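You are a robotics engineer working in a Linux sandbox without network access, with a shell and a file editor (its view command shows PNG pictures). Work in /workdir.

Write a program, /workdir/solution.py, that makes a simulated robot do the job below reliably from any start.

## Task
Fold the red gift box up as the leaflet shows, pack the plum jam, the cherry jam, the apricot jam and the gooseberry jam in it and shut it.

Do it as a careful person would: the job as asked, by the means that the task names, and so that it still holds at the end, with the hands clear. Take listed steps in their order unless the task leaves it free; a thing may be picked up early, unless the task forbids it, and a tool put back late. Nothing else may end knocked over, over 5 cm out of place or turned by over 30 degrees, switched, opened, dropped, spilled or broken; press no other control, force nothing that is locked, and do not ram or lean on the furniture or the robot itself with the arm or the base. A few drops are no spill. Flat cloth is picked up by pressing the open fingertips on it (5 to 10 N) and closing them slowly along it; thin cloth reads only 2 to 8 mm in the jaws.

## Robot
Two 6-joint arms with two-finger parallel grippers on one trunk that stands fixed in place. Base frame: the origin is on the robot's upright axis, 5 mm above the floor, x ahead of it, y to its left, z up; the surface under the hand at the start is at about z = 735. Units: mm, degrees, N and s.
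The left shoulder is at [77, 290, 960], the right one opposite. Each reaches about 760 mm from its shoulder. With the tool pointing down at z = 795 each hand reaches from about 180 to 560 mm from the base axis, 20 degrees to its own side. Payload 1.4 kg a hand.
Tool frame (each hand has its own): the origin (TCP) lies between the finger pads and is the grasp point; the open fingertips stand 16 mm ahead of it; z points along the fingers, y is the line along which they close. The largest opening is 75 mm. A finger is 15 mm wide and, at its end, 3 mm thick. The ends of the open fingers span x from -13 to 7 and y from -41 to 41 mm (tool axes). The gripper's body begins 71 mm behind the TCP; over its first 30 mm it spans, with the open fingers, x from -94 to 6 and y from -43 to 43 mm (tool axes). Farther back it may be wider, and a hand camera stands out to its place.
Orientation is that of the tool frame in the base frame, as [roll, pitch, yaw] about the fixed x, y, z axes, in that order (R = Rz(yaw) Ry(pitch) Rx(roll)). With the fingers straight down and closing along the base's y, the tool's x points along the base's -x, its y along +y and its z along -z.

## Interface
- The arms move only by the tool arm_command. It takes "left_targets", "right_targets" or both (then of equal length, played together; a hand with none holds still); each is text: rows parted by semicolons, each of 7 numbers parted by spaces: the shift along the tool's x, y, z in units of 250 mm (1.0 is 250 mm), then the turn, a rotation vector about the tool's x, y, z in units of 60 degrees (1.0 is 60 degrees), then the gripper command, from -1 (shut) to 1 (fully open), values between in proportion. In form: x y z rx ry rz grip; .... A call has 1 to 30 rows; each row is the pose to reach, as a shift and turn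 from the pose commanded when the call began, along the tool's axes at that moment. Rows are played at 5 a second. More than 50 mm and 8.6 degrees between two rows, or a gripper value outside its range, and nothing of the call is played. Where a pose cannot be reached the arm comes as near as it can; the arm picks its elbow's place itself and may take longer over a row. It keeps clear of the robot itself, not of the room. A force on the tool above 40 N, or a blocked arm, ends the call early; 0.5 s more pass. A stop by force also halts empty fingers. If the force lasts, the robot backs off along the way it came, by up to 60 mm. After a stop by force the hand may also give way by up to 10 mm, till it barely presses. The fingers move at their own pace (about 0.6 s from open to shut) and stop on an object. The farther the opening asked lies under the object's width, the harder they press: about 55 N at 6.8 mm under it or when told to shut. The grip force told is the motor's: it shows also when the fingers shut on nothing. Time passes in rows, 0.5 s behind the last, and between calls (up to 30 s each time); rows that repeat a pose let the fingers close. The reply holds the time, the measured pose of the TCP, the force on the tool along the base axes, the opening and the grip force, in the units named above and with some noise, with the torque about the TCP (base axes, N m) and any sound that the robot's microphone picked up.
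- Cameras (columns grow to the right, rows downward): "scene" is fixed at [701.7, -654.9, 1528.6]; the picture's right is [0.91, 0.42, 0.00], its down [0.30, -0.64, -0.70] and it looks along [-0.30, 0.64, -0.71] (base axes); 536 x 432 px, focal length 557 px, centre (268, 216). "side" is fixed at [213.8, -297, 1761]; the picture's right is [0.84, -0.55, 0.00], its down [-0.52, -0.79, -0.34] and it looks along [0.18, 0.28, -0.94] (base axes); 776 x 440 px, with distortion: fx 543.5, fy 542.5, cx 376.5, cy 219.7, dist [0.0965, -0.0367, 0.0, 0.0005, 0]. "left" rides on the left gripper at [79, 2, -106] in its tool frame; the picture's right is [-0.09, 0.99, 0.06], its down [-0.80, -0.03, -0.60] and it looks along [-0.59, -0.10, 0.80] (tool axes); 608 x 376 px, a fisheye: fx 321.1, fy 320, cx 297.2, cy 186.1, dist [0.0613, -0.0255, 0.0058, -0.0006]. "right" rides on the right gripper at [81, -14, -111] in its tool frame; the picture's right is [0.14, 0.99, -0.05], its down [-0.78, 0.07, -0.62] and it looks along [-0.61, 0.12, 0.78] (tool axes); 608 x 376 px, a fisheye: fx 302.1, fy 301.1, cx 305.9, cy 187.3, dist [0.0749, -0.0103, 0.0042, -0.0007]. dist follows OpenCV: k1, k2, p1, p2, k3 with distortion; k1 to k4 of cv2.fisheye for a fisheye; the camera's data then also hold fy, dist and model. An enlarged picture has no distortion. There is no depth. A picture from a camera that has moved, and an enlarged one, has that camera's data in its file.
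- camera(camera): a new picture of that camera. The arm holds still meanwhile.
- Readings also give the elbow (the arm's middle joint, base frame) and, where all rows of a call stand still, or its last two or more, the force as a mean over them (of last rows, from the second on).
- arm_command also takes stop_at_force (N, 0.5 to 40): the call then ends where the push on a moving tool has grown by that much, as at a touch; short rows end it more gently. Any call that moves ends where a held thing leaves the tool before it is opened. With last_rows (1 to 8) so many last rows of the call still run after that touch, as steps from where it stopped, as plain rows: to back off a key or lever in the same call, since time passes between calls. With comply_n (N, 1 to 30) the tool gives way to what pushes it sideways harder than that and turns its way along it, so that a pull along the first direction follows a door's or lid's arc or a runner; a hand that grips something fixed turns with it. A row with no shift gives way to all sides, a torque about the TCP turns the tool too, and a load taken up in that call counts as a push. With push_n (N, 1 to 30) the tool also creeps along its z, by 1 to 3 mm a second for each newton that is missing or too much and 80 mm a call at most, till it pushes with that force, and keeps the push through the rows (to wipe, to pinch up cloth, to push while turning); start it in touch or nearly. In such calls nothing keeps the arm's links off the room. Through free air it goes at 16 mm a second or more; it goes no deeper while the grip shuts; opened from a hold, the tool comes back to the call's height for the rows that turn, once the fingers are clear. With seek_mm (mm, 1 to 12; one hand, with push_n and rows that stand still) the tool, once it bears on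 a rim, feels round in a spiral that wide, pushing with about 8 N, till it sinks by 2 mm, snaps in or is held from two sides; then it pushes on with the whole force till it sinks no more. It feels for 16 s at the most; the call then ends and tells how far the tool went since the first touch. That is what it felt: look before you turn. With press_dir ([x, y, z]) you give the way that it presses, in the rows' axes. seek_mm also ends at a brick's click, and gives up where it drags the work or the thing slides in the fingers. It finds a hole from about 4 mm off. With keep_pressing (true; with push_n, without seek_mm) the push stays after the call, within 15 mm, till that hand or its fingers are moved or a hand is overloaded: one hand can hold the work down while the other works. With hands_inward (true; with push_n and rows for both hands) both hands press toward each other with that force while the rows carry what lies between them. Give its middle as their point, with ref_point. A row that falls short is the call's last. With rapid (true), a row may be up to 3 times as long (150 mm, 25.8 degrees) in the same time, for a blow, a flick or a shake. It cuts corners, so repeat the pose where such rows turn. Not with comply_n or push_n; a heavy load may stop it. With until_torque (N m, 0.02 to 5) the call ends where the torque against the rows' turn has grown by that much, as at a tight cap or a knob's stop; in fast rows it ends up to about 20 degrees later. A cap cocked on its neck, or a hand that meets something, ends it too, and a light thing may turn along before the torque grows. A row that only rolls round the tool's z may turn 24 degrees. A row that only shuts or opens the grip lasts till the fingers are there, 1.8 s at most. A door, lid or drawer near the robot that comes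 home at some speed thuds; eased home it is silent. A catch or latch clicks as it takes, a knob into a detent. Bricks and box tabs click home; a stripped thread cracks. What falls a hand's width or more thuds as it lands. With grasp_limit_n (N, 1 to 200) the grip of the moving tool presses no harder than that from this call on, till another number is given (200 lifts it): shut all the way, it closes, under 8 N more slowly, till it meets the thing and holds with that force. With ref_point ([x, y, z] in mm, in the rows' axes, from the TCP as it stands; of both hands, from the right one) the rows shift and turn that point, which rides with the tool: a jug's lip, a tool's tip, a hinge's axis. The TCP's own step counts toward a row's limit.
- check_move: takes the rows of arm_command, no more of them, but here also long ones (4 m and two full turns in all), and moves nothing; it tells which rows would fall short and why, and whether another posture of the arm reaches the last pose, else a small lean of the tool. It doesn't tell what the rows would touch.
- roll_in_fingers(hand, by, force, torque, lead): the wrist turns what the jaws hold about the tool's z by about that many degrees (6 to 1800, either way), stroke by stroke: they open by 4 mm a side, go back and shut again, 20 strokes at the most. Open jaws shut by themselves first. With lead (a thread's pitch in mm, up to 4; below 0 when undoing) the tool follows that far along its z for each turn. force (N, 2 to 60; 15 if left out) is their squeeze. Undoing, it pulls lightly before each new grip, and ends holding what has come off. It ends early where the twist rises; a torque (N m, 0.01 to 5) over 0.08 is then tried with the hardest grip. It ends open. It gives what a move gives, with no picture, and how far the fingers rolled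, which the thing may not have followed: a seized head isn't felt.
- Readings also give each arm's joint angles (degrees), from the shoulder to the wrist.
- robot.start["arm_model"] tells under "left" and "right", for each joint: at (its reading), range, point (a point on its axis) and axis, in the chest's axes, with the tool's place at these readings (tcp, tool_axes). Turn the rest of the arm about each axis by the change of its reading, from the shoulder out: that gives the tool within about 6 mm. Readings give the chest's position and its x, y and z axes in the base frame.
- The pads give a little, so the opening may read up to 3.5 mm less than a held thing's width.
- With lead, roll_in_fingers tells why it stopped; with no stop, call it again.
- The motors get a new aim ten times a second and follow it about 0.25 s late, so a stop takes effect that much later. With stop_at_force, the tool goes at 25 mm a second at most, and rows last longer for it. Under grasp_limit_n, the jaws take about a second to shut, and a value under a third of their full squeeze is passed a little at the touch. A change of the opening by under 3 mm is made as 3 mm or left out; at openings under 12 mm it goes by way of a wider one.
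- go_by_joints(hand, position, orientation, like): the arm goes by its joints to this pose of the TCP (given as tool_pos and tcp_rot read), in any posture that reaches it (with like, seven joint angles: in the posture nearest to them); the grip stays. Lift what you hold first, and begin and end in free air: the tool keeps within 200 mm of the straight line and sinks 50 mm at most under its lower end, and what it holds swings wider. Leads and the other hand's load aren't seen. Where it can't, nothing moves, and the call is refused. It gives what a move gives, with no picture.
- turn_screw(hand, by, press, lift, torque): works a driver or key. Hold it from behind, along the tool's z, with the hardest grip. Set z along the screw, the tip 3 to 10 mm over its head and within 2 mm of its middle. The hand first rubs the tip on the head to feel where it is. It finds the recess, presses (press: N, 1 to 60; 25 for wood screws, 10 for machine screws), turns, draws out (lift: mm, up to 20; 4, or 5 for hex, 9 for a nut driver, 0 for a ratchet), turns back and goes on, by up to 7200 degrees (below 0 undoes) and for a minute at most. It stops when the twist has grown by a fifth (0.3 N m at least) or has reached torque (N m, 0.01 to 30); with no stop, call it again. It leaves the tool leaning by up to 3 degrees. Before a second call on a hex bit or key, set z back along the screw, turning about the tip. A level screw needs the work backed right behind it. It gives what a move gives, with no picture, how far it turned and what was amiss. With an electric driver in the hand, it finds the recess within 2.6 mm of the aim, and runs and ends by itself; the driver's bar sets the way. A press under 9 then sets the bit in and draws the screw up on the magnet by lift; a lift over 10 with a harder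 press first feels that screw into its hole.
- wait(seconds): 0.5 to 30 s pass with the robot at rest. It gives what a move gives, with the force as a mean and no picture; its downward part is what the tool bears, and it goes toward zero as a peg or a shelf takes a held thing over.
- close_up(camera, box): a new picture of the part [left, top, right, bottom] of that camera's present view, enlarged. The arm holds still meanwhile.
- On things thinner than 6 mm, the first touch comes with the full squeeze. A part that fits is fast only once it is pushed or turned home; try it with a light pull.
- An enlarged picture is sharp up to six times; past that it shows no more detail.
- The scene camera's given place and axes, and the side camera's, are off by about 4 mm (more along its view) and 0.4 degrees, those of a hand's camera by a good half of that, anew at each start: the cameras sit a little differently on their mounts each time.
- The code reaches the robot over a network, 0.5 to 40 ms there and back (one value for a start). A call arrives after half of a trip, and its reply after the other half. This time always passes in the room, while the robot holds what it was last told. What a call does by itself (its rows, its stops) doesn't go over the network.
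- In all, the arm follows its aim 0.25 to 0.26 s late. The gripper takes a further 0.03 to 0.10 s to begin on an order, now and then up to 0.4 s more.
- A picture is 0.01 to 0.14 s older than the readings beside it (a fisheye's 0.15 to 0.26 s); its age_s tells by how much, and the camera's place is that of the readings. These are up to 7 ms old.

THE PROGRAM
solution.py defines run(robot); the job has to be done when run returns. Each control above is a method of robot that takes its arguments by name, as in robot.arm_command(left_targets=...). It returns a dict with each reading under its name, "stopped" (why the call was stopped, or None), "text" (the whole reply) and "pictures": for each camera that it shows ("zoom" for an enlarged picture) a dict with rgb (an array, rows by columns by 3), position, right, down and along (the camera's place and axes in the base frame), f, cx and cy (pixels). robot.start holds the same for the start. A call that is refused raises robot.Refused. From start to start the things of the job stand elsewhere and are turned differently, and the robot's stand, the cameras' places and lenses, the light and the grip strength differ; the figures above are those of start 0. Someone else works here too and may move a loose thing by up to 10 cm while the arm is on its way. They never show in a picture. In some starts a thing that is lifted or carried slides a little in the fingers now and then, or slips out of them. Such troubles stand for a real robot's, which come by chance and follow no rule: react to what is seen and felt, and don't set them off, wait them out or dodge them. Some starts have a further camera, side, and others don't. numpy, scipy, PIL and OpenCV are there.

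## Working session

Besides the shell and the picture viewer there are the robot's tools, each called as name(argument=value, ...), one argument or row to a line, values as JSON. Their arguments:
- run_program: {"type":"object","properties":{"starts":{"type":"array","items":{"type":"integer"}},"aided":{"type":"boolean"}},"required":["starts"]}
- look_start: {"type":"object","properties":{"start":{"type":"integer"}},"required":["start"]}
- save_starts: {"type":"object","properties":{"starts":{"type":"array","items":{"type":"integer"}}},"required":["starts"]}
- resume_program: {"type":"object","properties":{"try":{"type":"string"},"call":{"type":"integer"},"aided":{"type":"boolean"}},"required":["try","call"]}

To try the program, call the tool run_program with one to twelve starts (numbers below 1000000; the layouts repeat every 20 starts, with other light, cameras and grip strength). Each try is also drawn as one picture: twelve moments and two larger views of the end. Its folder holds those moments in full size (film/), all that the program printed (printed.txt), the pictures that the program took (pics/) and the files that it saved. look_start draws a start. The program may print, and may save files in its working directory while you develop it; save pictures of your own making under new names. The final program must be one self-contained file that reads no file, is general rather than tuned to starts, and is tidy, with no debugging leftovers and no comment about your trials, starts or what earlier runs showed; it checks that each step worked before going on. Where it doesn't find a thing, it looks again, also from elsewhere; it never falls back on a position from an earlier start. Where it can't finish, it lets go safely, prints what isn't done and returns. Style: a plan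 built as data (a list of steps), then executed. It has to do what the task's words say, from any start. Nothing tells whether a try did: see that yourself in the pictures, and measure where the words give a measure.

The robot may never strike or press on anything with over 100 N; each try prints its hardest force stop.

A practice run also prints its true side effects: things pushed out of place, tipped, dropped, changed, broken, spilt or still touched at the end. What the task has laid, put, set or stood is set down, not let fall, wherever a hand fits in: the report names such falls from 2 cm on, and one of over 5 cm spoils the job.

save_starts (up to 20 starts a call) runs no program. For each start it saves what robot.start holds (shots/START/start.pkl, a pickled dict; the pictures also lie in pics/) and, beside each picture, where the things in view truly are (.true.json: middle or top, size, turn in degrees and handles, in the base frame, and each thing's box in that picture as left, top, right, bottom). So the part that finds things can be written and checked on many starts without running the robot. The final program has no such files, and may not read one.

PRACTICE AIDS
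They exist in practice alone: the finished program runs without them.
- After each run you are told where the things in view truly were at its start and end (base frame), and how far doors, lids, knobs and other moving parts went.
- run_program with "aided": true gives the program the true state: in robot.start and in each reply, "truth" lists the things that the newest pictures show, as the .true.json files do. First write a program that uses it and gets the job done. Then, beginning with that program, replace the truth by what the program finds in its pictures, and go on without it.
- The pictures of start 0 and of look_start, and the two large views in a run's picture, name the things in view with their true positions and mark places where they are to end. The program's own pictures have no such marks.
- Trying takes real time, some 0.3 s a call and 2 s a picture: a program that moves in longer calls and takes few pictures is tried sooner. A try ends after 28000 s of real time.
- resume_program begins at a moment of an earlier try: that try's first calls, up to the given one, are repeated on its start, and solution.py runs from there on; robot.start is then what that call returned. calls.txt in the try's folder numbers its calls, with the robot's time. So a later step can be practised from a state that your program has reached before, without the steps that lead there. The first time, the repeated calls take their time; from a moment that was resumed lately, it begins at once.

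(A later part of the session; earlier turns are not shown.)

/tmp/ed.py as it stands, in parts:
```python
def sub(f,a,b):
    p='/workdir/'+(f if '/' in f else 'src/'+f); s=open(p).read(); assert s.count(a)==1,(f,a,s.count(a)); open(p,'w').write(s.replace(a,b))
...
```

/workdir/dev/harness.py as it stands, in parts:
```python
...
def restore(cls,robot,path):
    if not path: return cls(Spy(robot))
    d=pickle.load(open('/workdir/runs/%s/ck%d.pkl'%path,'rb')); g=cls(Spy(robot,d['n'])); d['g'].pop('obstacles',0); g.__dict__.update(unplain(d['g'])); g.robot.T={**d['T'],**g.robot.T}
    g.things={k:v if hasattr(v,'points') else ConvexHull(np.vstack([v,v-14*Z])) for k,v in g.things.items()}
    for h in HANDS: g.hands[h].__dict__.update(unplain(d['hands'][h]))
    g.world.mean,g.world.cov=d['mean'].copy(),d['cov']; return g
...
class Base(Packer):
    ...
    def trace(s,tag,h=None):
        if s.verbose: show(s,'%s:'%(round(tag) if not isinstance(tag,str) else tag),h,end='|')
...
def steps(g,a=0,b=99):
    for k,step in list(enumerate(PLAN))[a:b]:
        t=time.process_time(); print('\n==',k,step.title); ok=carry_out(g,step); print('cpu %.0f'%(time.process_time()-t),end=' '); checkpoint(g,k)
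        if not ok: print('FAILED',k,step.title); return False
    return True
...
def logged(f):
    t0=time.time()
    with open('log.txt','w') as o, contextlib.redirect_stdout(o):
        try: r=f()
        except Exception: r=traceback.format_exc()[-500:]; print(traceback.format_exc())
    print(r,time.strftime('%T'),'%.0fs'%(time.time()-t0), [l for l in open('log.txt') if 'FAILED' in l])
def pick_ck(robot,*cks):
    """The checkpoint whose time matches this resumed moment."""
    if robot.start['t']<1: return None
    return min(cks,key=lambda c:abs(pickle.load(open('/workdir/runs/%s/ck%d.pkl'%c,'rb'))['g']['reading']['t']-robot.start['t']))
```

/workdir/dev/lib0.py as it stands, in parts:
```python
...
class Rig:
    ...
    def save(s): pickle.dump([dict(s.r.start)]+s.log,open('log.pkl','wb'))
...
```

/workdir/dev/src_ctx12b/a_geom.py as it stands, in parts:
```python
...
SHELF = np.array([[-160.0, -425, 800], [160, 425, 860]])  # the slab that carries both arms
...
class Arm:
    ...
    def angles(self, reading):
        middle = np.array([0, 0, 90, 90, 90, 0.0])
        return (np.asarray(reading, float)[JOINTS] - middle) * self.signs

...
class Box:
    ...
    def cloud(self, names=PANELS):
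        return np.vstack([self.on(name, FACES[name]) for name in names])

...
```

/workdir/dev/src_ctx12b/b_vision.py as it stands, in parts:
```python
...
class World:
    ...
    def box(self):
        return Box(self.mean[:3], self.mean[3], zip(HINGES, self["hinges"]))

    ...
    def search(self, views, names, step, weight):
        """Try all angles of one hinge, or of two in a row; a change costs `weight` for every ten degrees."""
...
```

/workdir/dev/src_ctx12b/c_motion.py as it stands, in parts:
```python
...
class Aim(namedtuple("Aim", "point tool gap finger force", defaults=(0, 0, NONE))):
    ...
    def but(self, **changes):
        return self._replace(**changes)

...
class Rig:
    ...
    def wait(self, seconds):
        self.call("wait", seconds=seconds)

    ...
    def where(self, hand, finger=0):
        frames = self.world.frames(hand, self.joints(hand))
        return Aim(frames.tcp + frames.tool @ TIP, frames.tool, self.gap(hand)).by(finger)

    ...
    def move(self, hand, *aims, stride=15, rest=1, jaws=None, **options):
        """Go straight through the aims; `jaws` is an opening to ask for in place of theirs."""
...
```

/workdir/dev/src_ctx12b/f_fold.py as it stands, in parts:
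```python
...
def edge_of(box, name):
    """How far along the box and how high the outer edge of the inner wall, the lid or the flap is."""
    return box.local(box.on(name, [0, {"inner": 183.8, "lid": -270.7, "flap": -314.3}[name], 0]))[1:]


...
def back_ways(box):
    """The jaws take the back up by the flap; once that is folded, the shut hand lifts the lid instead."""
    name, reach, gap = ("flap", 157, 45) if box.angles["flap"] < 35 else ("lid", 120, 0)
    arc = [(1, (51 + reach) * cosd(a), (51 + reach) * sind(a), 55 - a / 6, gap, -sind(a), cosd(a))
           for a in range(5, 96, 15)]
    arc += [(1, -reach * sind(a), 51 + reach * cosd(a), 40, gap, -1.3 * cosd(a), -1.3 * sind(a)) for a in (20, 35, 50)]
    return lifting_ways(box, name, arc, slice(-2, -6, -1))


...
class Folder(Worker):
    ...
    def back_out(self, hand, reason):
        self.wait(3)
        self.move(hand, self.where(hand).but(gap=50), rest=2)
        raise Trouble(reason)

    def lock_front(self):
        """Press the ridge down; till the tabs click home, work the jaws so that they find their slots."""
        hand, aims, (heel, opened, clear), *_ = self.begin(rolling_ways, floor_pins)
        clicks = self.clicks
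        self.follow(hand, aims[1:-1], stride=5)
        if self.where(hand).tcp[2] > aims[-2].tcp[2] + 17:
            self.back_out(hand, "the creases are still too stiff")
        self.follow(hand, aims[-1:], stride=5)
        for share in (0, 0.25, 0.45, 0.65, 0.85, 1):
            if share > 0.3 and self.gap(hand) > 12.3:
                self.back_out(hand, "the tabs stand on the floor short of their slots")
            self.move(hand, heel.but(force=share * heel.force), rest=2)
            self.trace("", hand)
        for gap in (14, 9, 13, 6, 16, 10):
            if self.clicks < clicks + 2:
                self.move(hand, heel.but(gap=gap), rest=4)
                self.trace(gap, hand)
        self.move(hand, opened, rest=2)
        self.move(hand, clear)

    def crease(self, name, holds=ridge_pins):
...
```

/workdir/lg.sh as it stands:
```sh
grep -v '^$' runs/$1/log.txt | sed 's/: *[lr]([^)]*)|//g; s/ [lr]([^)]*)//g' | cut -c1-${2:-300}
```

```bash
cd /workdir; ls runs/097_start2010/pics | grep png | sort -n | tr '\n' ' ' | cut -c1200-2400; cat mont.py | head -30
```

```text
left.png 487_right.png 511_zoom.png 512_zoom.png 515_left.png 519_left.png 523_right.png 546_zoom.png 547_zoom.png 550_left.png 553_left.png 557_right.png 579_zoom.png 580_zoom.png 583_left.png 586_left.png 590_right.png 615_zoom.png 616_zoom.png 619_left.png 623_left.png 627_right.png 645_zoom.png 646_zoom.png 650_left.png 653_left.png 657_right.png 689_zoom.png 690_zoom.png 693_left.png 696_left.png 700_right.png 716_zoom.png 717_zoom.png 720_left.png 723_left.png 727_right.png 742_zoom.png 743_zoom.png 747_left.png 750_left.png 754_right.png 775_zoom.png 776_zoom.png 779_left.png 782_left.png 787_right.png 810_zoom.png 811_zoom.png 814_left.png 817_left.png 821_right.png 843_zoom.png 844_zoom.png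 847_left.png 850_left.png 854_right.png 876_zoom.png 877_zoom.png 880_left.png 883_left.png 887_right.png 909_zoom.png 910_zoom.png 913_left.png 916_left.png 920_right.png 942_zoom.png 943_zoom.png 946_left.png 949_left.png 953_right.png 974_zoom.png 975_zoom.png 978_left.png 981_left.png 985_right.png 1007_zoom.png 1008_zoom.png 1011_left.png 1014_left.png 1018_right.png 1040_zoom.png 1041_zoom.png 1044_left.png 1047_left.png 1051_right.png 1072_zoom.png 1073_zoom.png 1076_left.png 1079
import sys,pickle,numpy as np,cv2
ims=[]
for s in range(20):
    d=pickle.load(open(f'shots/{s}/start.pkl','rb'))
    im=d['pictures']['scene']['rgb'][:,:,::-1].copy()
    print(s,im.shape,list(d['pictures']),d['pictures']['scene']['position'],d['pictures']['scene']['f'],d['left_tool_pos'],d['right_tool_pos'])
    im=cv2.resize(im,(480,388))
    cv2.putText(im,str(s),(5,25),0,0.9,(0,255,255),2)
    ims.append(im)
cv2.imwrite('m1.png',np.vstack([np.hstack(ims[i*4:i*4+4]) for i in range(3)]))
cv2.imwrite('m2.png',np.vstack([np.hstack(ims[i*4:i*4+4]) for i in range(3,5)]))
```

```bash
cd /workdir; python3 - <<'E'
from PIL import Image
d='runs/097_start2010/pics/'
fs=['742_zoom','743_zoom','775_zoom','776_zoom']
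ims=[Image.open(d+f+'.png') for f in fs]
print([i.size for i in ims])
W=700
ims=[i.resize((W,int(i.size[1]*W/i.size[0]))) for i in ims]
H=max(i.size[1] for i in ims)
m=Image.new('RGB',(2*W,2*H))
for k,i in enumerate(ims): m.paste(i,((k%2)*W,(k//2)*H))
m.save('m.png')
E
```

```text
[(536, 432), (776, 443), (536, 432), (776, 443)]
```

View /workdir/m.png

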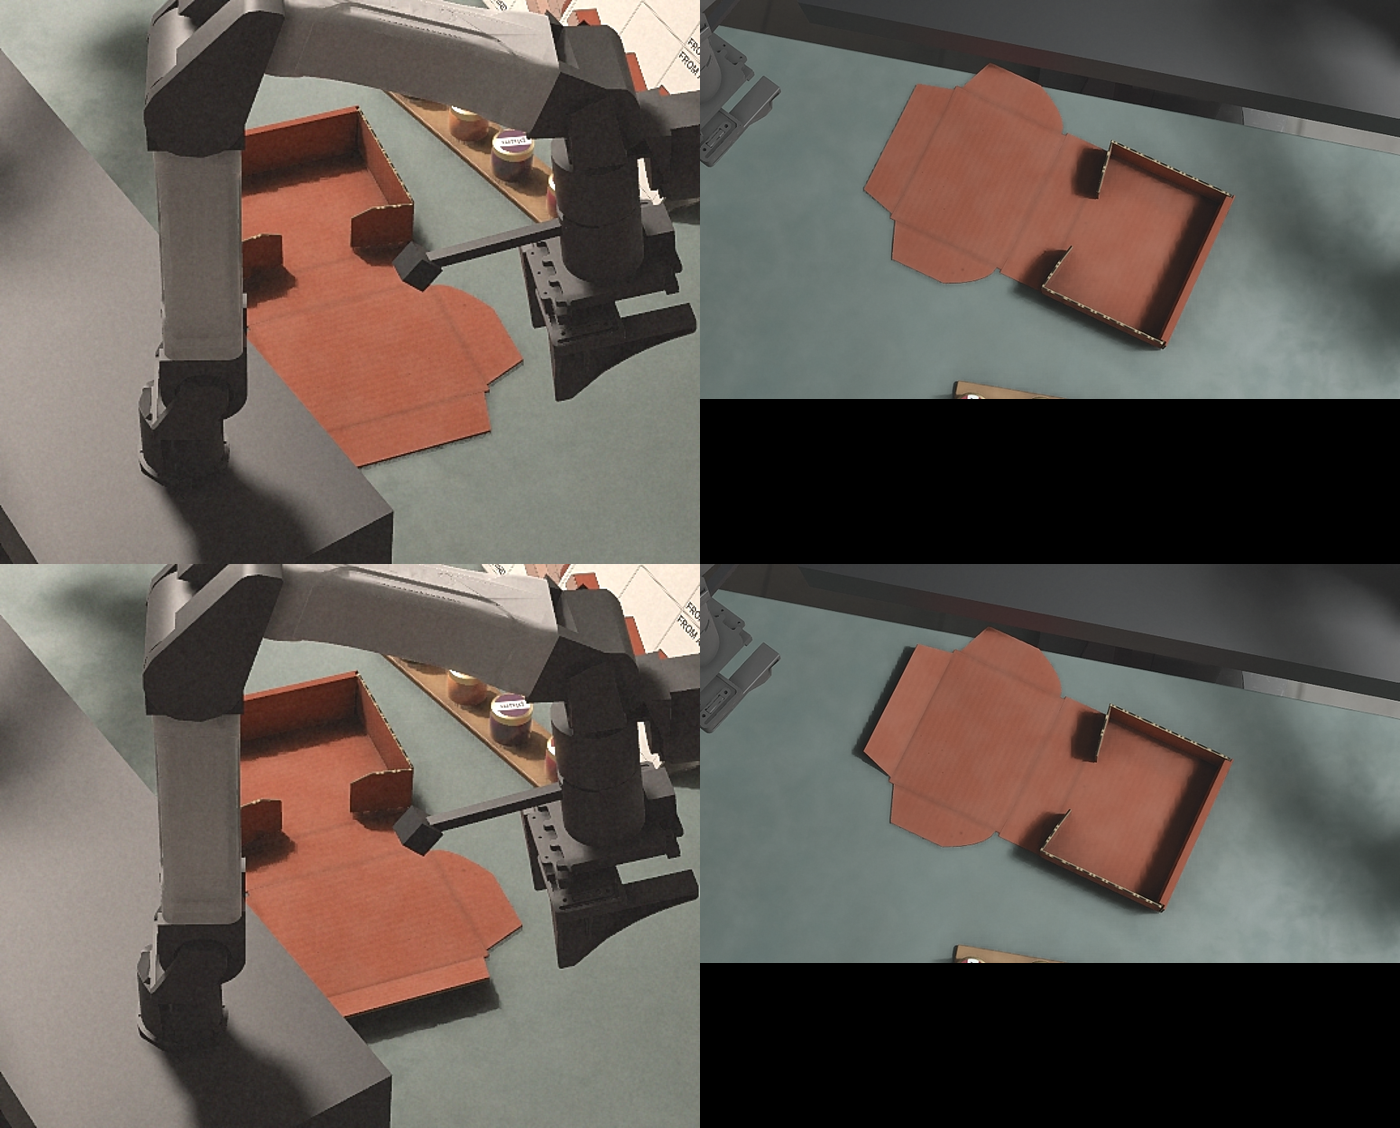

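```bash
cd /workdir; python3 - <<'E'
from PIL import Image
d='runs/097_start2010/pics/'
fs=['810_zoom','811_zoom','821_right','814_left']
ims=[Image.open(d+f+'.png') for f in fs]
W=640
ims=[i.resize((W,int(i.size[1]*W/i.size[0]))) for i in ims]
H=max(i.size[1] for i in ims)
m=Image.new('RGB',(2*W,H+400))
for k,i in enumerate(ims): m.paste(i,((k%2)*W,(k//2)*H))
m.save('m.png')
E
grep -n -i "trunk\|chest\|slab\|plate" src/*.py | cut -c1-200; sed -n '/^PANELS/,/^HINGES/p' src/a_geom.py
```

```text
src/a_geom.py:126:SHELF = np.array([[-160.0, -425, 800], [160, 425, 860]])  # the slab that carries both arms
src/a_geom.py:161:        self.foot = np.r_[model["point"][0][:2], start["chest position"][2]]
PANELS = make_panels()
HINGES = list(PANELS)[1:]
```

View /workdir/m.png

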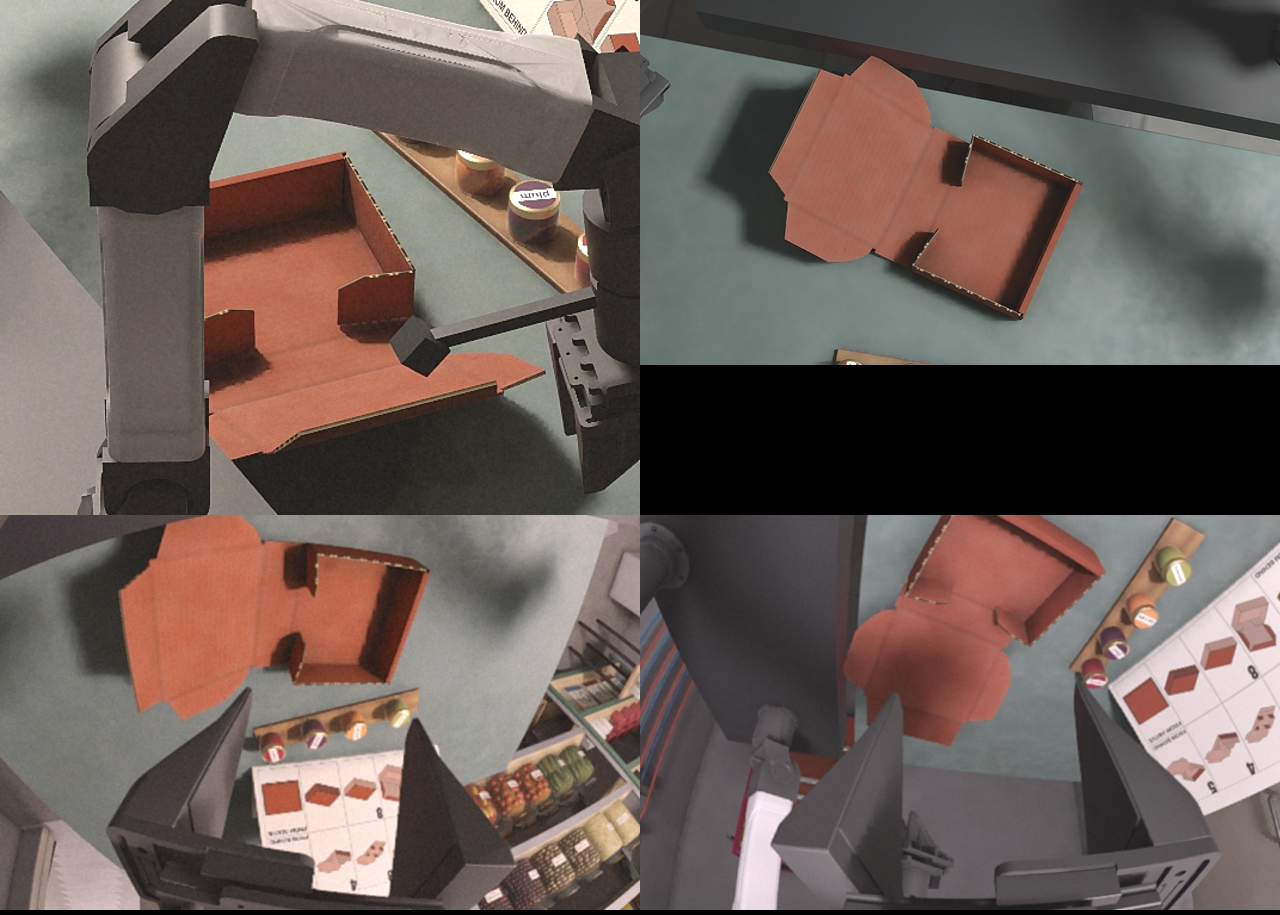

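```bash
cd /workdir; python3 - <<'E'
exec(open('/workdir/ed.py').read())
sub('src/f_fold.py','''    """The jaws take the back up by the flap; once that is folded, the shut hand lifts the lid instead."""
    name, reach, gap = ("flap", 157, 45) if box.angles["flap"] < 35 else ("lid", 120, 0)
''','''    """The jaws take the back up by the flap; once the lid is off the table, the shut hand lifts that instead."""
    if box.cloud()[:, 0].min() < SHELF[1, 0] + 10:  # a wing would catch on the robot
        return []
    name = min(("flap", "lid"), key=lambda name: edge_of(box, name)[0])
    reach, gap = (157, 45) if edge_of(box, "lid")[1] < 25 else (120, 0)
''')
E
grep -n "def cloud" -A8 src/a_geom.py; grep -n "SHELF" src/*.py | cut -c1-170
cat > dev/x24.py <<'E'
CKS={('097_start2010',696):12,('097_start2010',1082):12}
def run(robot):
    c=pick_ck(robot,*CKS); g=restore(J,robot,c); k=CKS[c]; logged(lambda: steps(g,k,99))
E
sh mk.sh x24; grep -n "force" runs/097_start2014/log.txt runs/097_start2037/log.txt | cut -c1-900
```

```text
371:    def cloud(self, names=PANELS):
372-        return np.vstack([self.on(name, FACES[name]) for name in names])
373-
374-    def rims(self, names):
375-        """Points along the outlines of some panels, with the outward direction and the normal at each."""
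376-        parts = [(self.on(name, points), outward @ axes.T, np.tile(axes[:, 2], (len(points), 1)))
377-                 for name in names for (points, outward), (axes, _) in [(RIMS[name], self.frames[name])]]
378-        return [np.vstack(part) for part in zip(*parts)]
379-
src/a_geom.py:126:SHELF = np.array([[-160.0, -425, 800], [160, 425, 860]])  # the slab that carries both arms
src/a_geom.py:258:    outside = np.maximum(SHELF[0] - balls[:, :3], balls[:, :3] - SHELF[1])
src/b_vision.py:30:        walls = (SHELF + [[-4], [4]] - camera.place) / (rays[..., None, :] + 1e-9)
src/f_fold.py:95:    if box.cloud()[:, 0].min() < SHELF[1, 0] + 10:  # a wing would catch on the robot
runs/097_start2014/log.txt:85:: box=365,-48,-6 front=51 LS=91 LFE=88 LBE=80 RFE=80 l(-64,121,77 g50)|: box=365,-48,-5 front=86 top=21 LFE=90 RS=79 RFE=89 l(-62,64,80 g50)|: front=91 top=40 inner=54 RS=81 RFE=96 l(-64,79,27 g47)|: front=90 top=35 inner=81 RS=82 RFE=93 l(-64,77,27 g38)|: front=89 top=33 inner=106 RS=84 RFE=89 l(-63,77,30 g25)|: front=90 top=42 inner=118 RS=86 RFE=90 l(-63,77,30 g16)|: box=365,-48,-6 front=91 top=57 inner=122 RS=88 l(-64,74,33 g8)|:  l(52,75,70 g8)|: top=58 l(52,75,68 g8)|: box=365,-48,-5 front=90 l(53,73,66 g8)|: inner=121 l(52,74,62 g8)|:  l(52,74,61 g8)|: top=59 l(51,75,57 g8)|14: top=70 inner=105 l(50,76,55 g14)|9:  l(50,75,54 g11)|13: top=69 inner=106 RFE=91 l(50,75,55 g14)|6: top=70 inner=109 RFE=90 l(50,74,54 g9)|16:  l(50,77,54 g16)|10:  l(50,74,54 g10)|roll the front wall over till it locks: the left arm stopped: stopped in row 3 (right hand): the 
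runs/097_start2037/log.txt:68::  l(-56,117,79 g50)|: front=86 top=27 LS=81 LFE=89 RS=82 RFE=89 l(-57,61,78 g50)|: front=91 top=44 inner=47 LS=82 LFE=97 RFE=98 l(-55,77,30 g47)|: box=346,70,-14 front=89 top=39 inner=77 LS=83 LFE=91 RS=83 RFE=91 l(-54,80,30 g37)|: top=35 inner=102 LS=84 LFE=90 RS=84 RFE=90 l(-54,78,33 g24)|: top=42 inner=112 LS=86 RS=86 l(-54,78,34 g18)|: front=90 top=53 inner=120 LS=88 RS=88 l(-55,74,36 g11)|: top=54 inner=121 l(61,73,71 g11)|: top=56 inner=120 l(61,73,67 g11)|: top=66 inner=110 l(60,73,67 g11)|: top=70 inner=107 l(60,73,66 g11)|:  l(59,74,64 g11)|:  l(57,74,61 g11)|14: top=69 inner=108 l(57,74,61 g14)|9: top=70 inner=107 l(57,73,60 g10)|13: top=69 inner=108 l(57,73,60 g13)|6: top=70 l(57,73,61 g10)|16:  l(57,75,61 g15)|10:  l(57,73,61 g11)|roll the front wall over till it locks: the left arm stopped: stopped in row 4 (right hand): the force on the tool p
```

```bash
cd /workdir; for s in 2014 2037; do grep -n "force" runs/097_start$s/log.txt | sed 's/.*roll the front/roll/' ; grep -A4 "force" runs/097_start$s/log.txt | tail -4 | cut -c1-1200; done; cat src/c_motion.py
```

```text
roll wall over till it locks: the left arm stopped: stopped in row 3 (right hand): the force on the tool passed its limit at 62 N (the readings are from after the stop); the commanded pose is now the measured one

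look box=366,-58,-3 front=52 top=31 inner=71 LS=86 LFE=84 LBE=68 RS=83 RFE=82 s 0.87 p4.8/-1.4 back-3 lid+4 LFE-6 LBE+13 
: LS=83 LFE=82 l(-56,96,65 g50)|: front=58 top=38 inner=72 LFE=86 RS=82 RFE=86 l(-54,62,61 g50)|: front=72 inner=73 LS=85 LFE=103 RS=85 RFE=103 l(-54,87,26 g48)|: front=86 top=46 inner=89 LS=87 LFE=89 RS=87 RFE=89 l(-55,80,18 g37)|: front=89 top=53 inner=105 LS=88 LFE=90 RS=88 RFE=90 l(-56,78,17 g23)|: front=90 top=61 inner=117 l(-57,78,17 g10)|:  l(-54,75,24 g10)|:  l(62,73,66 g10)|: top=66 inner=112 l(61,73,63 g10)|: top=69 inner=110 l(61,73,62 g10)|  ~ heard: click, click
: top=81 inner=100 LS=89 RS=89 l(60,72,59 g10)|: inner=99 l(59,73,57 g10)|: top=83 inner=97 l(57,73,53 g10)|
roll wall over till it locks: the left arm stopped: stopped in row 4 (right hand): the force on the tool passed its limit at 47 N (the readings are from after the stop); the commanded pose is now the measured one

look box=368,99,-16 front=52 top=33 inner=69 back=10 LS=84 LFE=82 LBE=59 RS=85 RFE=83 RBE=82 s 0.56 0.67 p16.0/2.3 front+8 inner-21 back-7 LS-10 LBE+20 RESCUE 
: LS=83 LBE=64 l(-55,87,67 g50)|: front=64 top=40 LS=82 LFE=92 RS=84 RFE=85 l(-57,53,62 g51)|: front=81 top=38 inner=71 LS=88 LFE=111 RFE=88 l(-57,82,25 g47)|: front=89 top=32 inner=79 back=0 LS=92 LFE=120 RFE=91 l(-56,78,31 g39)|: front=91 top=15 inner=96 LFE=119 RFE=97 l(-57,77,39 g34)|: top=14 inner=97 LFE=118 l(-56,77,45 g32)|roll the front wall over till it locks: the creases are still too stiff

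# ---------------------------------------------------------------- moving

def other(hand):
    return HANDS[hand == "left"]


class Trouble(Exception):
    """A step didn't go as planned."""


class NoRoom(Trouble):
    """An arm can't get where it is needed."""


class Aim(namedtuple("Aim", "point tool gap finger force", defaults=(0, 0, NONE))):
    """Where a fingertip (-1 or 1; 0 is between both) or the "heel" is to be, and how hard it pushes."""

    @property
    def offset(self):
        return HEEL if self.finger == "heel" else TIP + Y * self.finger * self.gap / 2

    @property
    def tcp(self):
        return self.point - self.tool @ self.offset

    def but(self, **changes):
        return self._replace(**changes)

    def by(self, finger):
        return self.but(finger=finger, point=self.tcp + self.tool @ self.but(finger=finger).offset)

    def shifted(self, shift):
        return self.but(point=self.point + shift, force=NONE)

    def carried(self, box, moved):
        return self.but(point=moved.at(*box.local(self.point)), tool=moved.axes @ box.axes.T @ self.tool)

    def backed(self, distance):
        return self.shifted(-distance * self.tool[:, 2])

    def steps_to(self, end, stride):
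        start = self.by(end.finger)
        spin = rotvec(end.tool @ start.tool.T)
        count = max(norm(end.point - start.point) / stride, norm(spin) / min(stride, 6),
                    norm(end.force - start.force) / 5, abs(end.gap - start.gap) / 15, 1)
        return [Aim(start.point + f * (end.point - start.point), turn(spin, f) @ start.tool,
                    start.gap + f * (end.gap - start.gap), end.finger, start.force + f * (end.force - start.force))
                for f in np.linspace(0, 1, int(np.ceil(count)) + 1)[1:]]


class Hand:
    """What one hand was last told."""

    def __init__(self, arm, start):
        self.told = arm.angles(start[arm.hand + "_joint angles"])
        frames = arm.forward(self.told)
        self.aim = Aim(frames.tcp + frames.tool @ TIP, frames.tool, OPEN)
        self.drift = np.zeros(6)
        self.known = False


class Rig:
    """The robot, moved in true coordinates with its errors, friction and softness made up for."""

    def __init__(self, robot):
        self.robot, self.reading = robot, dict(robot.start)
        self.fixed = {name: picture for name, picture in robot.start["pictures"].items() if name not in HANDS}
        self.arms = {hand: Arm(hand, robot.start) for hand in HANDS}
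        self.hands = {hand: Hand(self.arms[hand], robot.start) for hand in HANDS}
        self.world = World(self.arms)
        self.things = {}  # the hulls of all that must not be touched, by name
        self.cargo = {}  # points on the packed jars, in the box frame
        self.carrying = None  # the hand that holds a jar
        self.clicks = 0

    def call(self, control, **arguments):
        reply = getattr(self.robot, control)(**arguments)
        self.reading.update(reply)
        self.clicks += reply["text"].count("click")
        return reply

    def wait(self, seconds):
        self.call("wait", seconds=seconds)

    def joints(self, hand):
        return self.arms[hand].angles(self.reading[hand + "_joint angles"])

    def gap(self, hand):
        return max(0.0, float(self.reading[hand + "_finger_gap"]))

    def where(self, hand, finger=0):
        frames = self.world.frames(hand, self.joints(hand))
        return Aim(frames.tcp + frames.tool @ TIP, frames.tool, self.gap(hand)).by(finger)

    def solve(self, hand, aim):
        return self.world.joints_for(hand, aim.tcp, aim.tool)

    def mate_balls(self, hand, aim=None):
        mate = other(hand)
        q, gap = (self.joints(mate), self.gap(mate)) if aim is None else (self.solve(mate, aim), aim.gap)
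        return arm_balls(self.arms[mate].forward(q), gap)

    def allowance(self, hand, q, gap, mate):
        """How far a posture is from being refused; a degree short of a joint's limit counts as 2 mm."""
        balls = arm_balls(self.arms[hand].forward(q), gap)
        return min(2 * self.arms[hand].slack(q) - 4, gap_to_shelf(balls) - 16,
                   gap_between(balls, mate) - 10, gap_between(balls, MAST), gap_between(balls[:22], balls[-5:]) - 3)

    def obstacles(self, panels):
        box = self.world.box
        cargo = [box.on("floor", points) for points in self.cargo.values() if "floor" in panels]
        return np.vstack([box.standing(panels), *(thing.points for thing in self.things.values()), *cargo])

    def room_at(self, hand, q, gap, mate, obstacles):
        frames = self.world.frames(hand, q)
        balls = arm_balls(frames, gap)
        body = balls[2 * len(FINGER_BALLS):]
        return min(self.allowance(hand, q, gap, mate), gap_to_shelf(balls) - 6,
                   *(gap_to_hull(thing, balls[:, :3]) - 2 for thing in self.things.values()),
                   gap_to_points(frames, gap, obstacles) + 3, np.min(body[:, 2] - body[:, 3]) - self.world.mean[2])

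    def room(self, hand, aims, beside=None, spare=()):
        """The least room at some aims, with the other hand where it is or `beside`, and panels to `spare`."""
        least, mate, obstacles = np.inf, self.mate_balls(hand, beside), self.obstacles(spare)
        for aim in aims:
            q = self.solve(hand, aim)
            bend = min(q[2], self.arms[hand].inverse(aim.tcp, aim.tool)[2] + 2) + 60  # a stretched arm falls short
            least = min(least, 2 * bend, self.room_at(hand, q, aim.gap, mate, obstacles))
            if aim.force.any():
                least = min(least, bend - 12, self.allowance(hand, q + self.give(hand, q, aim), aim.gap, mate))
            if least < -15:
                break
        return least

    def give(self, hand, q, aim):
        """How far the joints have to be told beyond a posture for the hand to push as aimed."""
        return np.degrees(self.arms[hand].levers(q, aim.offset) @ aim.force / STIFFNESS)

    def lag(self, hand, q, aim):
        arm = self.arms[hand]
        return FRICTION_LAG + LOAD_LAG * abs(arm.levers(q, aim.offset) @ aim.force - arm.weight_torque(q))

    def play(self, hand, postures, **options):
        """Run the arm through (joint angles, opening) pairs, a row each unless they lie too far apart."""
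        arm, state = self.arms[hand], self.hands[hand]
        postures = [(np.clip(q, arm.low + 0.5, arm.high - 0.5), gap) for q, gap in postures]
        while postures:
            starts = [state.told] + [q for q, _ in postures]
            postures = [(step, gap) for start, (q, gap) in zip(starts, postures) for step in arm.rows(start, q)]
            origin, rows = arm.forward(state.told), []
            for q, gap in postures[:30]:
                frames = arm.forward(q)
                row = np.r_[(frames.tcp - origin.tcp) @ origin.tool / 250, rotvec(origin.tool.T @ frames.tool) / 60,
                            np.clip(2 * gap / OPEN - 1, -1, 1)]
                rows.append(" ".join(f"{value:.6f}" for value in row))
            try:
                reply = self.call("arm_command", **{hand + "_targets": "; ".join(rows)}, **options)
                stop = reply["stopped"] or "out of reach" * ("out of reach" in reply["text"])
            except self.robot.Refused as refusal:
                state.aim = self.where(hand)
                raise Trouble(f"a move was refused: {refusal}") from refusal
            state.told, played = q, len(rows)
            if "left the tool" in stop and not self.carrying:  # only card that slid between the jaws
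                self.regain(hand)
                self.regain(other(hand), self.hands[other(hand)].told)
                played = int(re.search(r"row (\d+)|$", stop)[1] or 1)
            elif stop:
                self.carrying = None if "left the tool" in stop else self.carrying
                for name, each in self.hands.items():
                    each.told, each.aim, each.known = self.joints(name), self.where(name), False
                raise Trouble(f"the {hand} arm stopped: {stop}")
            postures = postures[played:]

    def posture(self, hand, aim, before):
        """What to tell the joints for an aim, and where they should then be."""
        state, q = self.hands[hand], self.solve(hand, aim)
        state.drift = np.clip(state.drift + (q - before) / 0.15, -1, 1)
        return q + self.lag(hand, q, aim) * state.drift + self.give(hand, q, aim), q

    def move(self, hand, *aims, stride=15, rest=1, jaws=None, **options):
        """Go straight through the aims; `jaws` is an opening to ask for in place of theirs."""
        state, rows = self.hands[hand], []
        q = self.solve(hand, state.aim)
        for aim in aims:
            for step in state.aim.steps_to(aim, stride):
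                told, q = self.posture(hand, step, q)
                rows.append((told, step.gap if jaws is None else jaws))
            state.aim = aim
        self.play(hand, rows + rows[-1:] * rest, **options)

    def settle(self, hand, ways=np.eye(3), within=1.8, jaws=None):
        """Ease out what friction and swing have left of the last move, along the ways that matter."""
        state = self.hands[hand]
        for _ in range(4):
            now, goal = self.joints(hand), self.solve(hand, state.aim)
            if norm(np.atleast_2d(ways) @ (self.where(hand).tcp - state.aim.tcp)) < within:
                break
            off = abs(goal - now) > 0.4 * FRICTION_LAG
            state.drift = np.where(off, np.sign(goal - now), state.drift / 2)
            lag = self.lag(hand, goal, state.aim) * state.drift
            ramp = np.linspace(now + 0.8 * lag, np.where(off, goal + 1.15 * lag, now + lag), 3)
            self.play(hand, [(q, state.aim.gap if jaws is None else jaws) for q in ramp])

    def air(self, hand, postures, gap):
        """The least free air round the arm and what it carries in some postures."""
        mate, obstacles = self.mate_balls(hand), self.obstacles(PANELS)
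        frames = [self.world.frames(hand, q) for q in postures]
        tcps = np.array([each.tcp for each in frames])
        return min(min(self.room_at(hand, q, gap, mate, obstacles[:0]) for q in postures),
                   min(gap_to_points(each, gap, obstacles) for each in frames) - 8,
                   cdist(tcps, obstacles).min(initial=99) - (38 if self.carrying else 10),
                   tcps[:, 2].min() - self.world.mean[2] - 25)

    def travel(self, hand, aim, insist=False, **options):
        """Go through free air to an aim, by a detour if the direct way is blocked."""
        state = self.hands[hand]
        if not state.known:
            self.regain(hand)
        start, end, gap = self.solve(hand, state.aim), self.solve(hand, aim), max(aim.gap, state.aim.gap)
        lifts = [np.array([side, *lift, 0, 0, 0]) for side in (0, -15 * self.arms[hand].signs[0])
                 for lift in ((-8, 2), (-16, 4), (-12, -10), (-28, 7), (-22, -20), (-38, -15))]
        ways = [[start, end]] + [[start, start + lift, end + lift, end] for lift in lifts]
        ways += [[start, start + lift, self.solve(hand, self.parked(hand)), end + lift, end] for lift in lifts[:2]]
        wanted, rated = min(6, self.air(hand, [start, end], gap)), []
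        for way in ways:
            steps = [np.linspace(a, b, int(abs(a - b).max() / 4) + 3) for a, b in zip(way, way[1:])]
            rated.append((self.air(hand, np.vstack(steps)[1:-1], gap), way))
            if rated[-1][0] >= wanted:
                break
        air, way = max(rated, key=first)
        if air < wanted - 12 and not insist:
            raise NoRoom(f"no free way for the {hand} arm")
        jaws = options.pop("jaws", aim.gap)
        state.aim = aim
        told, _ = self.posture(hand, aim, way[-2])
        self.play(hand, [(q, jaws) for q in way[1:-1] + [told] * 2], **options)

    def regain(self, hand, then=None):
        """A stop leaves the commanded pose unknown; give one outright, and go on to a posture."""
        state, arm = self.hands[hand], self.arms[hand]
        state.told, state.known = self.joints(hand), False
        q = np.clip(state.told, arm.low + 3, arm.high - 3)
        frames = arm.forward(q)
        angles = Rotation.from_matrix(frames.tool).as_euler("xyz", degrees=True)
        with suppress(self.robot.Refused):
            self.call("go_by_joints", hand=hand, position=frames.tcp.tolist(), orientation=angles.tolist())
            state.told, state.known = q, True
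        if then is not None:
            self.play(hand, [(step, state.aim.gap) for step in np.linspace(state.told, then, 5)[1:]])

    def parked(self, hand):
        side = self.arms[hand].signs[0]
        return Aim(np.array([300, 440 * side, 950.0]), pointing(25 * side, 10, 25 * side))

    def park(self, *hands):
        for hand in hands:
            if norm(self.hands[hand].aim.point - self.parked(hand).point) > 1 or not self.hands[hand].known:
                self.travel(hand, self.parked(hand).but(gap=self.hands[hand].aim.gap), insist=True)

    def bearing(self, hand, point):
        reach = point - self.arms[hand].foot
        return atan2d(reach[1], reach[0])

    def snap(self, source, around=None):
        """A new view; of a fixed camera, the part that holds the given points."""
        if around is None:
            picture = self.call("camera", camera=source)["pictures"][source]
        else:
            camera = Camera(self.fixed[source])
            pixels = camera.project(around)
            half = np.max(np.ptp(pixels, axis=0) / camera.size) * camera.size / 2 + 28
            middle = np.clip((pixels.min(0) + pixels.max(0)) / 2, 20, camera.size - 20)
            part = np.clip([middle - half, middle + half], 0, camera.size).ravel()
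            picture = self.call("close_up", camera=source, box=[int(edge) for edge in part])["pictures"]["zoom"]
        return View(source, picture, {hand: self.joints(hand) for hand in HANDS},
                    {hand: self.gap(hand) for hand in HANDS})

    def peer(self, hand, target, yaw, tilt, toward, height, ahead=25):
        """Take a hand camera's picture of a target; the angles count from the arm's own bearing."""
        bearing = self.bearing(hand, target)
        for lean, share in itertools.product((0, 10, 20, 30, 40), (1, 0.7, 0.3)):
            tool = (turn([sind(bearing), -cosd(bearing), 0], lean)
                    @ pointing(bearing + share * yaw, tilt, bearing + share * toward))
            aim = Aim(target - tool @ [-ahead, 0, height], tool, OPEN)
            if self.room(hand, [aim]) > 5 and cdist([aim.point], self.obstacles(PANELS)).min(initial=99) > 70:
                self.travel(hand, aim)
                self.wait(1)
                return self.snap(hand)
        raise NoRoom(f"the {hand} camera can't be brought into view")
```

resume_program(
  try="097_start2010",
  call=696,
  aided=true,
)

```text
start 2010: the program ran to its end; ended at 2193 s after 540 calls; force stops 0; side effects: none; picture: runs/098_start2010/film.png
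truly, at the start (base frame, mm): red gift box middle [323.0, -49.0, 747.0], turned 166.0 degrees; plum jam middle [550.0, -83.0, 772.0], turned 155.0 degrees; red gift box inside top [323.0, -51.0, 749.0], turned 166.0 degrees; cherry jam middle [560.0, -159.0, 772.0], turned -177.0 degrees; apricot jam middle [551.0, -11.0, 772.0], turned -4.0 degrees; gooseberry jam middle [545.0, 73.0, 772.0], turned 148.0 degrees; red gift box back wall middle [298.0, -148.0, 747.0], turned to -0.0 degrees (shut 90.0, open 0.0); red gift box wall top middle [356.0, 78.0, 747.0], turned to -0.0 degrees (shut 90.0, open 0.0); red gift box inner wall middle [363.0, 106.0, 747.0], turned to -0.0 degrees (shut 90.0, open 0.0); red gift box front wall middle [349.0, 50.0, 747.0], turned to -0.0 degrees (shut 90.0, open 0.0); red gift box right front ear middle [235.0, 79.0, 747.0], turned to -0.0 degrees (shut 90.0, open 0.0); red gift box lid middle [274.0, -242.0, 747.0], turned to -0.0 degrees (shut 90.0, open 0.0); red gift box left back ear middle [411.0, -177.0, 747.0], turned to 0.0 degrees (shut 90.0, open 0.0); red gift box right back ear middle [185.0, -118.0, 747.0], turned to 0.0 degrees (shut 90.0, open 0.0); red gift box left side middle [437.0, -78.0, 747.0], turned to 0.0 degrees (shut 90.0, open 0.0); red gift box right side middle [210.0, -20.0, 747.0], turned to 0.0 degrees (shut 90.0, open 0.0)
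truly, at the end (base frame, mm): red gift box middle [359.0, 10.0, 747.0], turned 175.0 degrees; plum jam middle [321.0, -23.0, 768.0], turned 132.0 degrees; red gift box inside top [359.0, 9.0, 749.0], turned 175.0 degrees; cherry jam middle [389.0, -28.0, 768.0], turned -63.0 degrees; apricot jam middle [322.0, 49.0, 768.0], turned -76.0 degrees; gooseberry jam middle [389.0, 30.0, 768.0], turned -135.0 degrees; red gift box right front ear middle [304.0, 89.0, 773.0], turned to 89.6 degrees (shut 90.0, open 0.0); red gift box wall top middle [366.0, 84.0, 799.0], turned to 89.0 degrees (shut 90.0, open 0.0); red gift box front wall middle [367.0, 87.0, 773.0], turned to 89.4 degrees (shut 90.0, open 0.0); red gift box inner wall middle [366.0, 80.0, 774.0], turned to 90.2 degrees (shut 90.0, open 0.0); red gift box lid flap middle [366.0, 75.0, 777.0], turned to 87.1 degrees (shut 90.0, open 0.0); red gift box back wall middle [352.0, -67.0, 773.0], turned to 87.6 degrees (shut 90.0, open 0.0); red gift box right back ear middle [290.0, -57.0, 773.0], turned to 89.4 degrees (shut 90.0, open 0.0); red gift box left front ear middle [429.0, 78.0, 773.0], turned to 89.6 degrees (shut 90.0, open 0.0); red gift box left back ear middle [416.0, -69.0, 773.0], turned to 89.4 degrees (shut 90.0, open 0.0)
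truly, parts that move: red gift box back wall turns from 90 (shut) to 0 (open) degrees: -0 at the start, -0.4 to 90.8 on the way, 87.6 at the end; red gift box wall top turns from 90 (shut) to 0 (open) degrees: -0 at the start, -0.3 to 90.6 on the way, 89 at the end; red gift box inner wall turns from 90 (shut) to 0 (open) degrees: -0 at the start, -0 to 122.8 on the way, 90.2 at the end; red gift box front wall turns from 90 (shut) to 0 (open) degrees: -0 at the start, -1.4 to 92.5 on the way, 89.4 at the end; red gift box right front ear turns from 90 (shut) to 0 (open) degrees: -0 at the start, -18.5 to 138 on the way, 89.6 at the end; red gift box lid turns from 90 (shut) to 0 (open) degrees: -0 at the start, -0.1 to 92.6 on the way, 92.6 at the end; red gift box left back ear turns from 90 (shut) to 0 (open) degrees: 0 at the start, -13.5 to 172 on the way, 89.4 at the end; red gift box right back ear turns from 90 (shut) to 0 (open) degrees: 0 at the start, -18.5 to 172 on the way, 89.4 at the end
True 06:57:46 768s []
```

```bash
cd /workdir; python3 - <<'E'
exec(open('/workdir/ed.py').read())
sub('src/f_fold.py','''        self.wait(3)
        self.move(hand, self.where(hand).but(gap=50), rest=2)
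''','''        """Open so wide that the wall can't wedge itself between the jaws as it unrolls."""
        self.wait(3)
        self.move(hand, self.where(hand).but(gap=68), rest=2)
''')
sub('src/f_fold.py','''                self.trace(gap, hand)
''','''                self.trace(gap, hand)
        if self.clicks == clicks:
            self.back_out(hand, "the tabs don't click home")
''')
E
grep ^cpu runs/097_start2014/log.txt runs/097_start2037/log.txt | grep " 8\]"
cat > dev/x24.py <<'E'
import glob,re
CKS={('097_start2010',1082):12}
for r in ('097_start2014','097_start2037'): CKS[r,int(re.search(r'ck (\d+) 8\]',open(f'/workdir/runs/{r}/log.txt').read())[1])]=9
def run(robot):
    c=pick_ck(robot,*CKS); g=restore(J,robot,c); k=CKS[c]; logged(lambda: steps(g,k,10 if k==9 else 99))
E
sh mk.sh x24; sh sm.sh 098_start2010
```

```text
runs/097_start2014/log.txt:cpu 6 [ck 777 8]
runs/097_start2037/log.txt:cpu 6 [ck 585 8]
098_start2010 12:3s 14:3s 
```

resume_program(
  try="097_start2010",
  call=1082,
  aided=true,
)

```text
start 2010: the program ran to its end; ended at 2781 s after 408 calls; force stops 0; side effects: none; picture: runs/099_start2010/film.png
truly, at the start (base frame, mm): red gift box middle [323.0, -49.0, 747.0], turned 166.0 degrees; plum jam middle [550.0, -83.0, 772.0], turned 155.0 degrees; red gift box inside top [323.0, -51.0, 749.0], turned 166.0 degrees; cherry jam middle [560.0, -159.0, 772.0], turned -177.0 degrees; apricot jam middle [551.0, -11.0, 772.0], turned -4.0 degrees; gooseberry jam middle [545.0, 73.0, 772.0], turned 148.0 degrees; red gift box back wall middle [298.0, -148.0, 747.0], turned to -0.0 degrees (shut 90.0, open 0.0); red gift box wall top middle [356.0, 78.0, 747.0], turned to -0.0 degrees (shut 90.0,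 open 0.0); red gift box inner wall middle [363.0, 106.0, 747.0], turned to -0.0 degrees (shut 90.0, open 0.0); red gift box front wall middle [349.0, 50.0, 747.0], turned to -0.0 degrees (shut 90.0, open 0.0); red gift box right front ear middle [235.0, 79.0, 747.0], turned to -0.0 degrees (shut 90.0, open 0.0); red gift box lid middle [274.0, -242.0, 747.0], turned to -0.0 degrees (shut 90.0, open 0.0); red gift box left back ear middle [411.0, -177.0, 747.0], turned to 0.0 degrees (shut 90.0, open 0.0); red gift box right back ear middle [185.0, -118.0, 747.0], turned to 0.0 degrees (shut 90.0, open 0.0); red gift box left side middle [437.0, -78.0, 747.0], turned to 0.0 degrees (shut 90.0, open 0.0); red gift box right side middle [210.0, -20.0, 747.0], turned to 0.0 degrees (shut 90.0, open 0.0)
truly, at the end (base frame, mm): red gift box middle [355.0, -16.0, 747.0], turned 174.0 degrees; plum jam middle [550.0, -83.0, 772.0], turned 155.0 degrees; red gift box inside top [355.0, -18.0, 749.0], turned 174.0 degrees; cherry jam middle [560.0, -159.0, 772.0], turned -177.0 degrees; apricot jam middle [551.0, -11.0, 772.0], turned -4.0 degrees; gooseberry jam middle [545.0, 73.0, 772.0], turned 148.0 degrees; red gift box lid flap middle [340.0, -161.0, 920.0], turned to 26.4 degrees (shut 90.0, open 0.0); red gift box lid middle [340.0, -154.0, 829.0], turned to 66.8 degrees (shut 90.0, open 0.0); red gift box right lid wing middle [234.0, -146.0, 832.0], turned to -7.9 degrees (shut 90.0, open 0.0); red gift box left lid wing middle [446.0, -166.0, 833.0], turned to 0.1 degrees (shut 90.0, open 0.0); red gift box back wall middle [344.0, -117.0, 753.0], turned to 13.0 degrees (shut 90.0, open 0.0); red gift box right back ear middle [284.0, -78.0, 773.0], turned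 to 99.2 degrees (shut 90.0, open 0.0); red gift box left back ear middle [411.0, -91.0, 773.0], turned to 99.0 degrees (shut 90.0, open 0.0); red gift box wall top middle [362.0, 57.0, 798.0], turned to 92.4 degrees (shut 90.0, open 0.0); red gift box front wall middle [363.0, 61.0, 773.0], turned to 89.4 degrees (shut 90.0, open 0.0); red gift box inner wall middle [362.0, 53.0, 773.0], turned to 86.8 degrees (shut 90.0, open 0.0)
truly, parts that move: red gift box back wall turns from 90 (shut) to 0 (open) degrees: -0 at the start, -0 to 14.5 on the way, 13 at the end; red gift box wall top turns from 90 (shut) to 0 (open) degrees: -0 at the start, -0 to 93.7 on the way, 92.4 at the end; red gift box inner wall turns from 90 (shut) to 0 (open) degrees: -0 at the start, -0 to 90.2 on the way, 86.8 at the end; red gift box front wall turns from 90 (shut) to 0 (open) degrees: -0 at the start, -0 to 90.5 on the way, 89.4 at the end; red gift box right front ear turns from 90 (shut) to 0 (open) degrees: -0 at the start, -0 to -0 on the way, -0 at the end; red gift box lid turns from 90 (shut) to 0 (open) degrees: -0 at the start, -0 to 116.1 on the way, 66.8 at the end; red gift box left back ear turns from 90 (shut) to 0 (open) degrees: 0 at the start, 0 to 99.3 on the way, 99 at the end; red gift box right back ear turns from 90 (shut) to 0 (open) degrees: 0 at the start, 0 to 99.6 on the way, 99.2 at the end
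False 07:18:39 619s ['FAILED 12 raise the back wall\n']
```

```bash
cd /workdir; blk(){ awk "/^== $2 /,/^cpu/" runs/$1/log.txt | cut -c1-${3:-700}; }; blk 099_start2010 12 560 | head -10| sed 's/ g0//g';  blk 098_start2010 12 560 | tail -3 | sed 's/ g45//g'
```

```text
== 12 raise the back wall
slide [361. -15.  -6.]: box=340,-17,-13 front=89 top=91 inner=88 back=10 lid=22 flap=26 LS=90 LFE=90 LBE=99 RS=90 RFE=90 RBE=99 RW=-8|: box=345,-18,-11 front=90 inner=90 l(2,77,26 g9)|: box=350,-19,-9 l(1,77,26 g9)|: box=357,-18,-7 l(0,77,26 g9)|
look box=358,-18,-7 front=89 top=89 s 0.94 p1.5/0.8 RW+7 
: front=90 top=92 inner=89 r(2,-284,110)|: inner=88 back=13 lid=27 r(1,-244,110)|: back=0 lid=53 r(0,-212,112)|: back=8 lid=62 r(0,-178,138)|: back=21 r(0,-141,159)|: back=32 lid=65 r(1,-101,168)|: back=35 lid=76 r(2,-57,172)|: lid=85 r(1,-32,163)|: lid=95 r(1,-3,149)|: back=33 lid=107 r(2,18,126)|
look front=89 top=91 back=12 lid=60 s 0.87 p1.5/0.9 RW+7 
: front=90 top=93 back=13 r(2,-184,132)|: back=14 lid=68 r(1,-142,132)|: lid=60 r(4,-179,134)|: back=16 lid=68 r(4,-141,159)|: back=18 lid=79 r(4,-99,171)|: back=21 lid=89 r(1,-55,173)|: back=22 lid=97 r(1,-30,163)|: back=24 lid=105 r(1,-4,148)|: lid=114 r(1,18,128)|
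look front=89 top=91 back=13 lid=65 s 0.90 p1.4/0.9 RW+7 
: front=90 top=93 back=14 r(3,-171,138)|: lid=74 r(2,-130,137)|: lid=65 r(3,-179,134)|: back=15 lid=69 r(2,-143,159)|: back=17 lid=80 r(2,-99,171)|: back=19 lid=90 r(2,-55,173)|: back=21 lid=98 r(3,-31,164)|: back=23 lid=106 r(2,-4,148)|: back=24 lid=114 r(2,18,128)|
look front=89 top=91 back=13 lid=66 s 0.89 p1.3/0.9 RW+7 
: front=90 top=93 back=14 r(3,-168,138)|: lid=74 r(2,-129,138)|: lid=66 r(2,-178,133)|: back=15 lid=70 r(3,-142,157)|: back=17 lid=80 r(2,-100,170)|: back=19 lid=91 r(1,-55,172)|: back=21 lid=97 r(2,-31,164)|: back=23 lid=106 r(2,-4,148)|: lid=116 r(2,18,126)|
: front=90 top=90 inner=91 r(0,-324,6)|: inner=90 back=1 lid=1 flap=26 r(-2,-284,7)|: back=2 lid=2 r(2,-281,18)|: back=11 lid=9 r(0,-268,69)|: back=24 lid=12 r(1,-243,119)|: back=38 lid=13 r(0,-207,159)|: back=54 r(1,-161,189)|: back=69 lid=12 r(1,-108,205)|: back=85 lid=11 r(-1,-55,207)|: back=90 lid=17 r(0,-19,199)|: lid=33 r(-1,18,179)|: lid=48 r(0,48,153)|
look front=89 top=89 back=46 lid=24 s 0.94 p0.9/0.6 
cpu 6 [ck 785 12]
```

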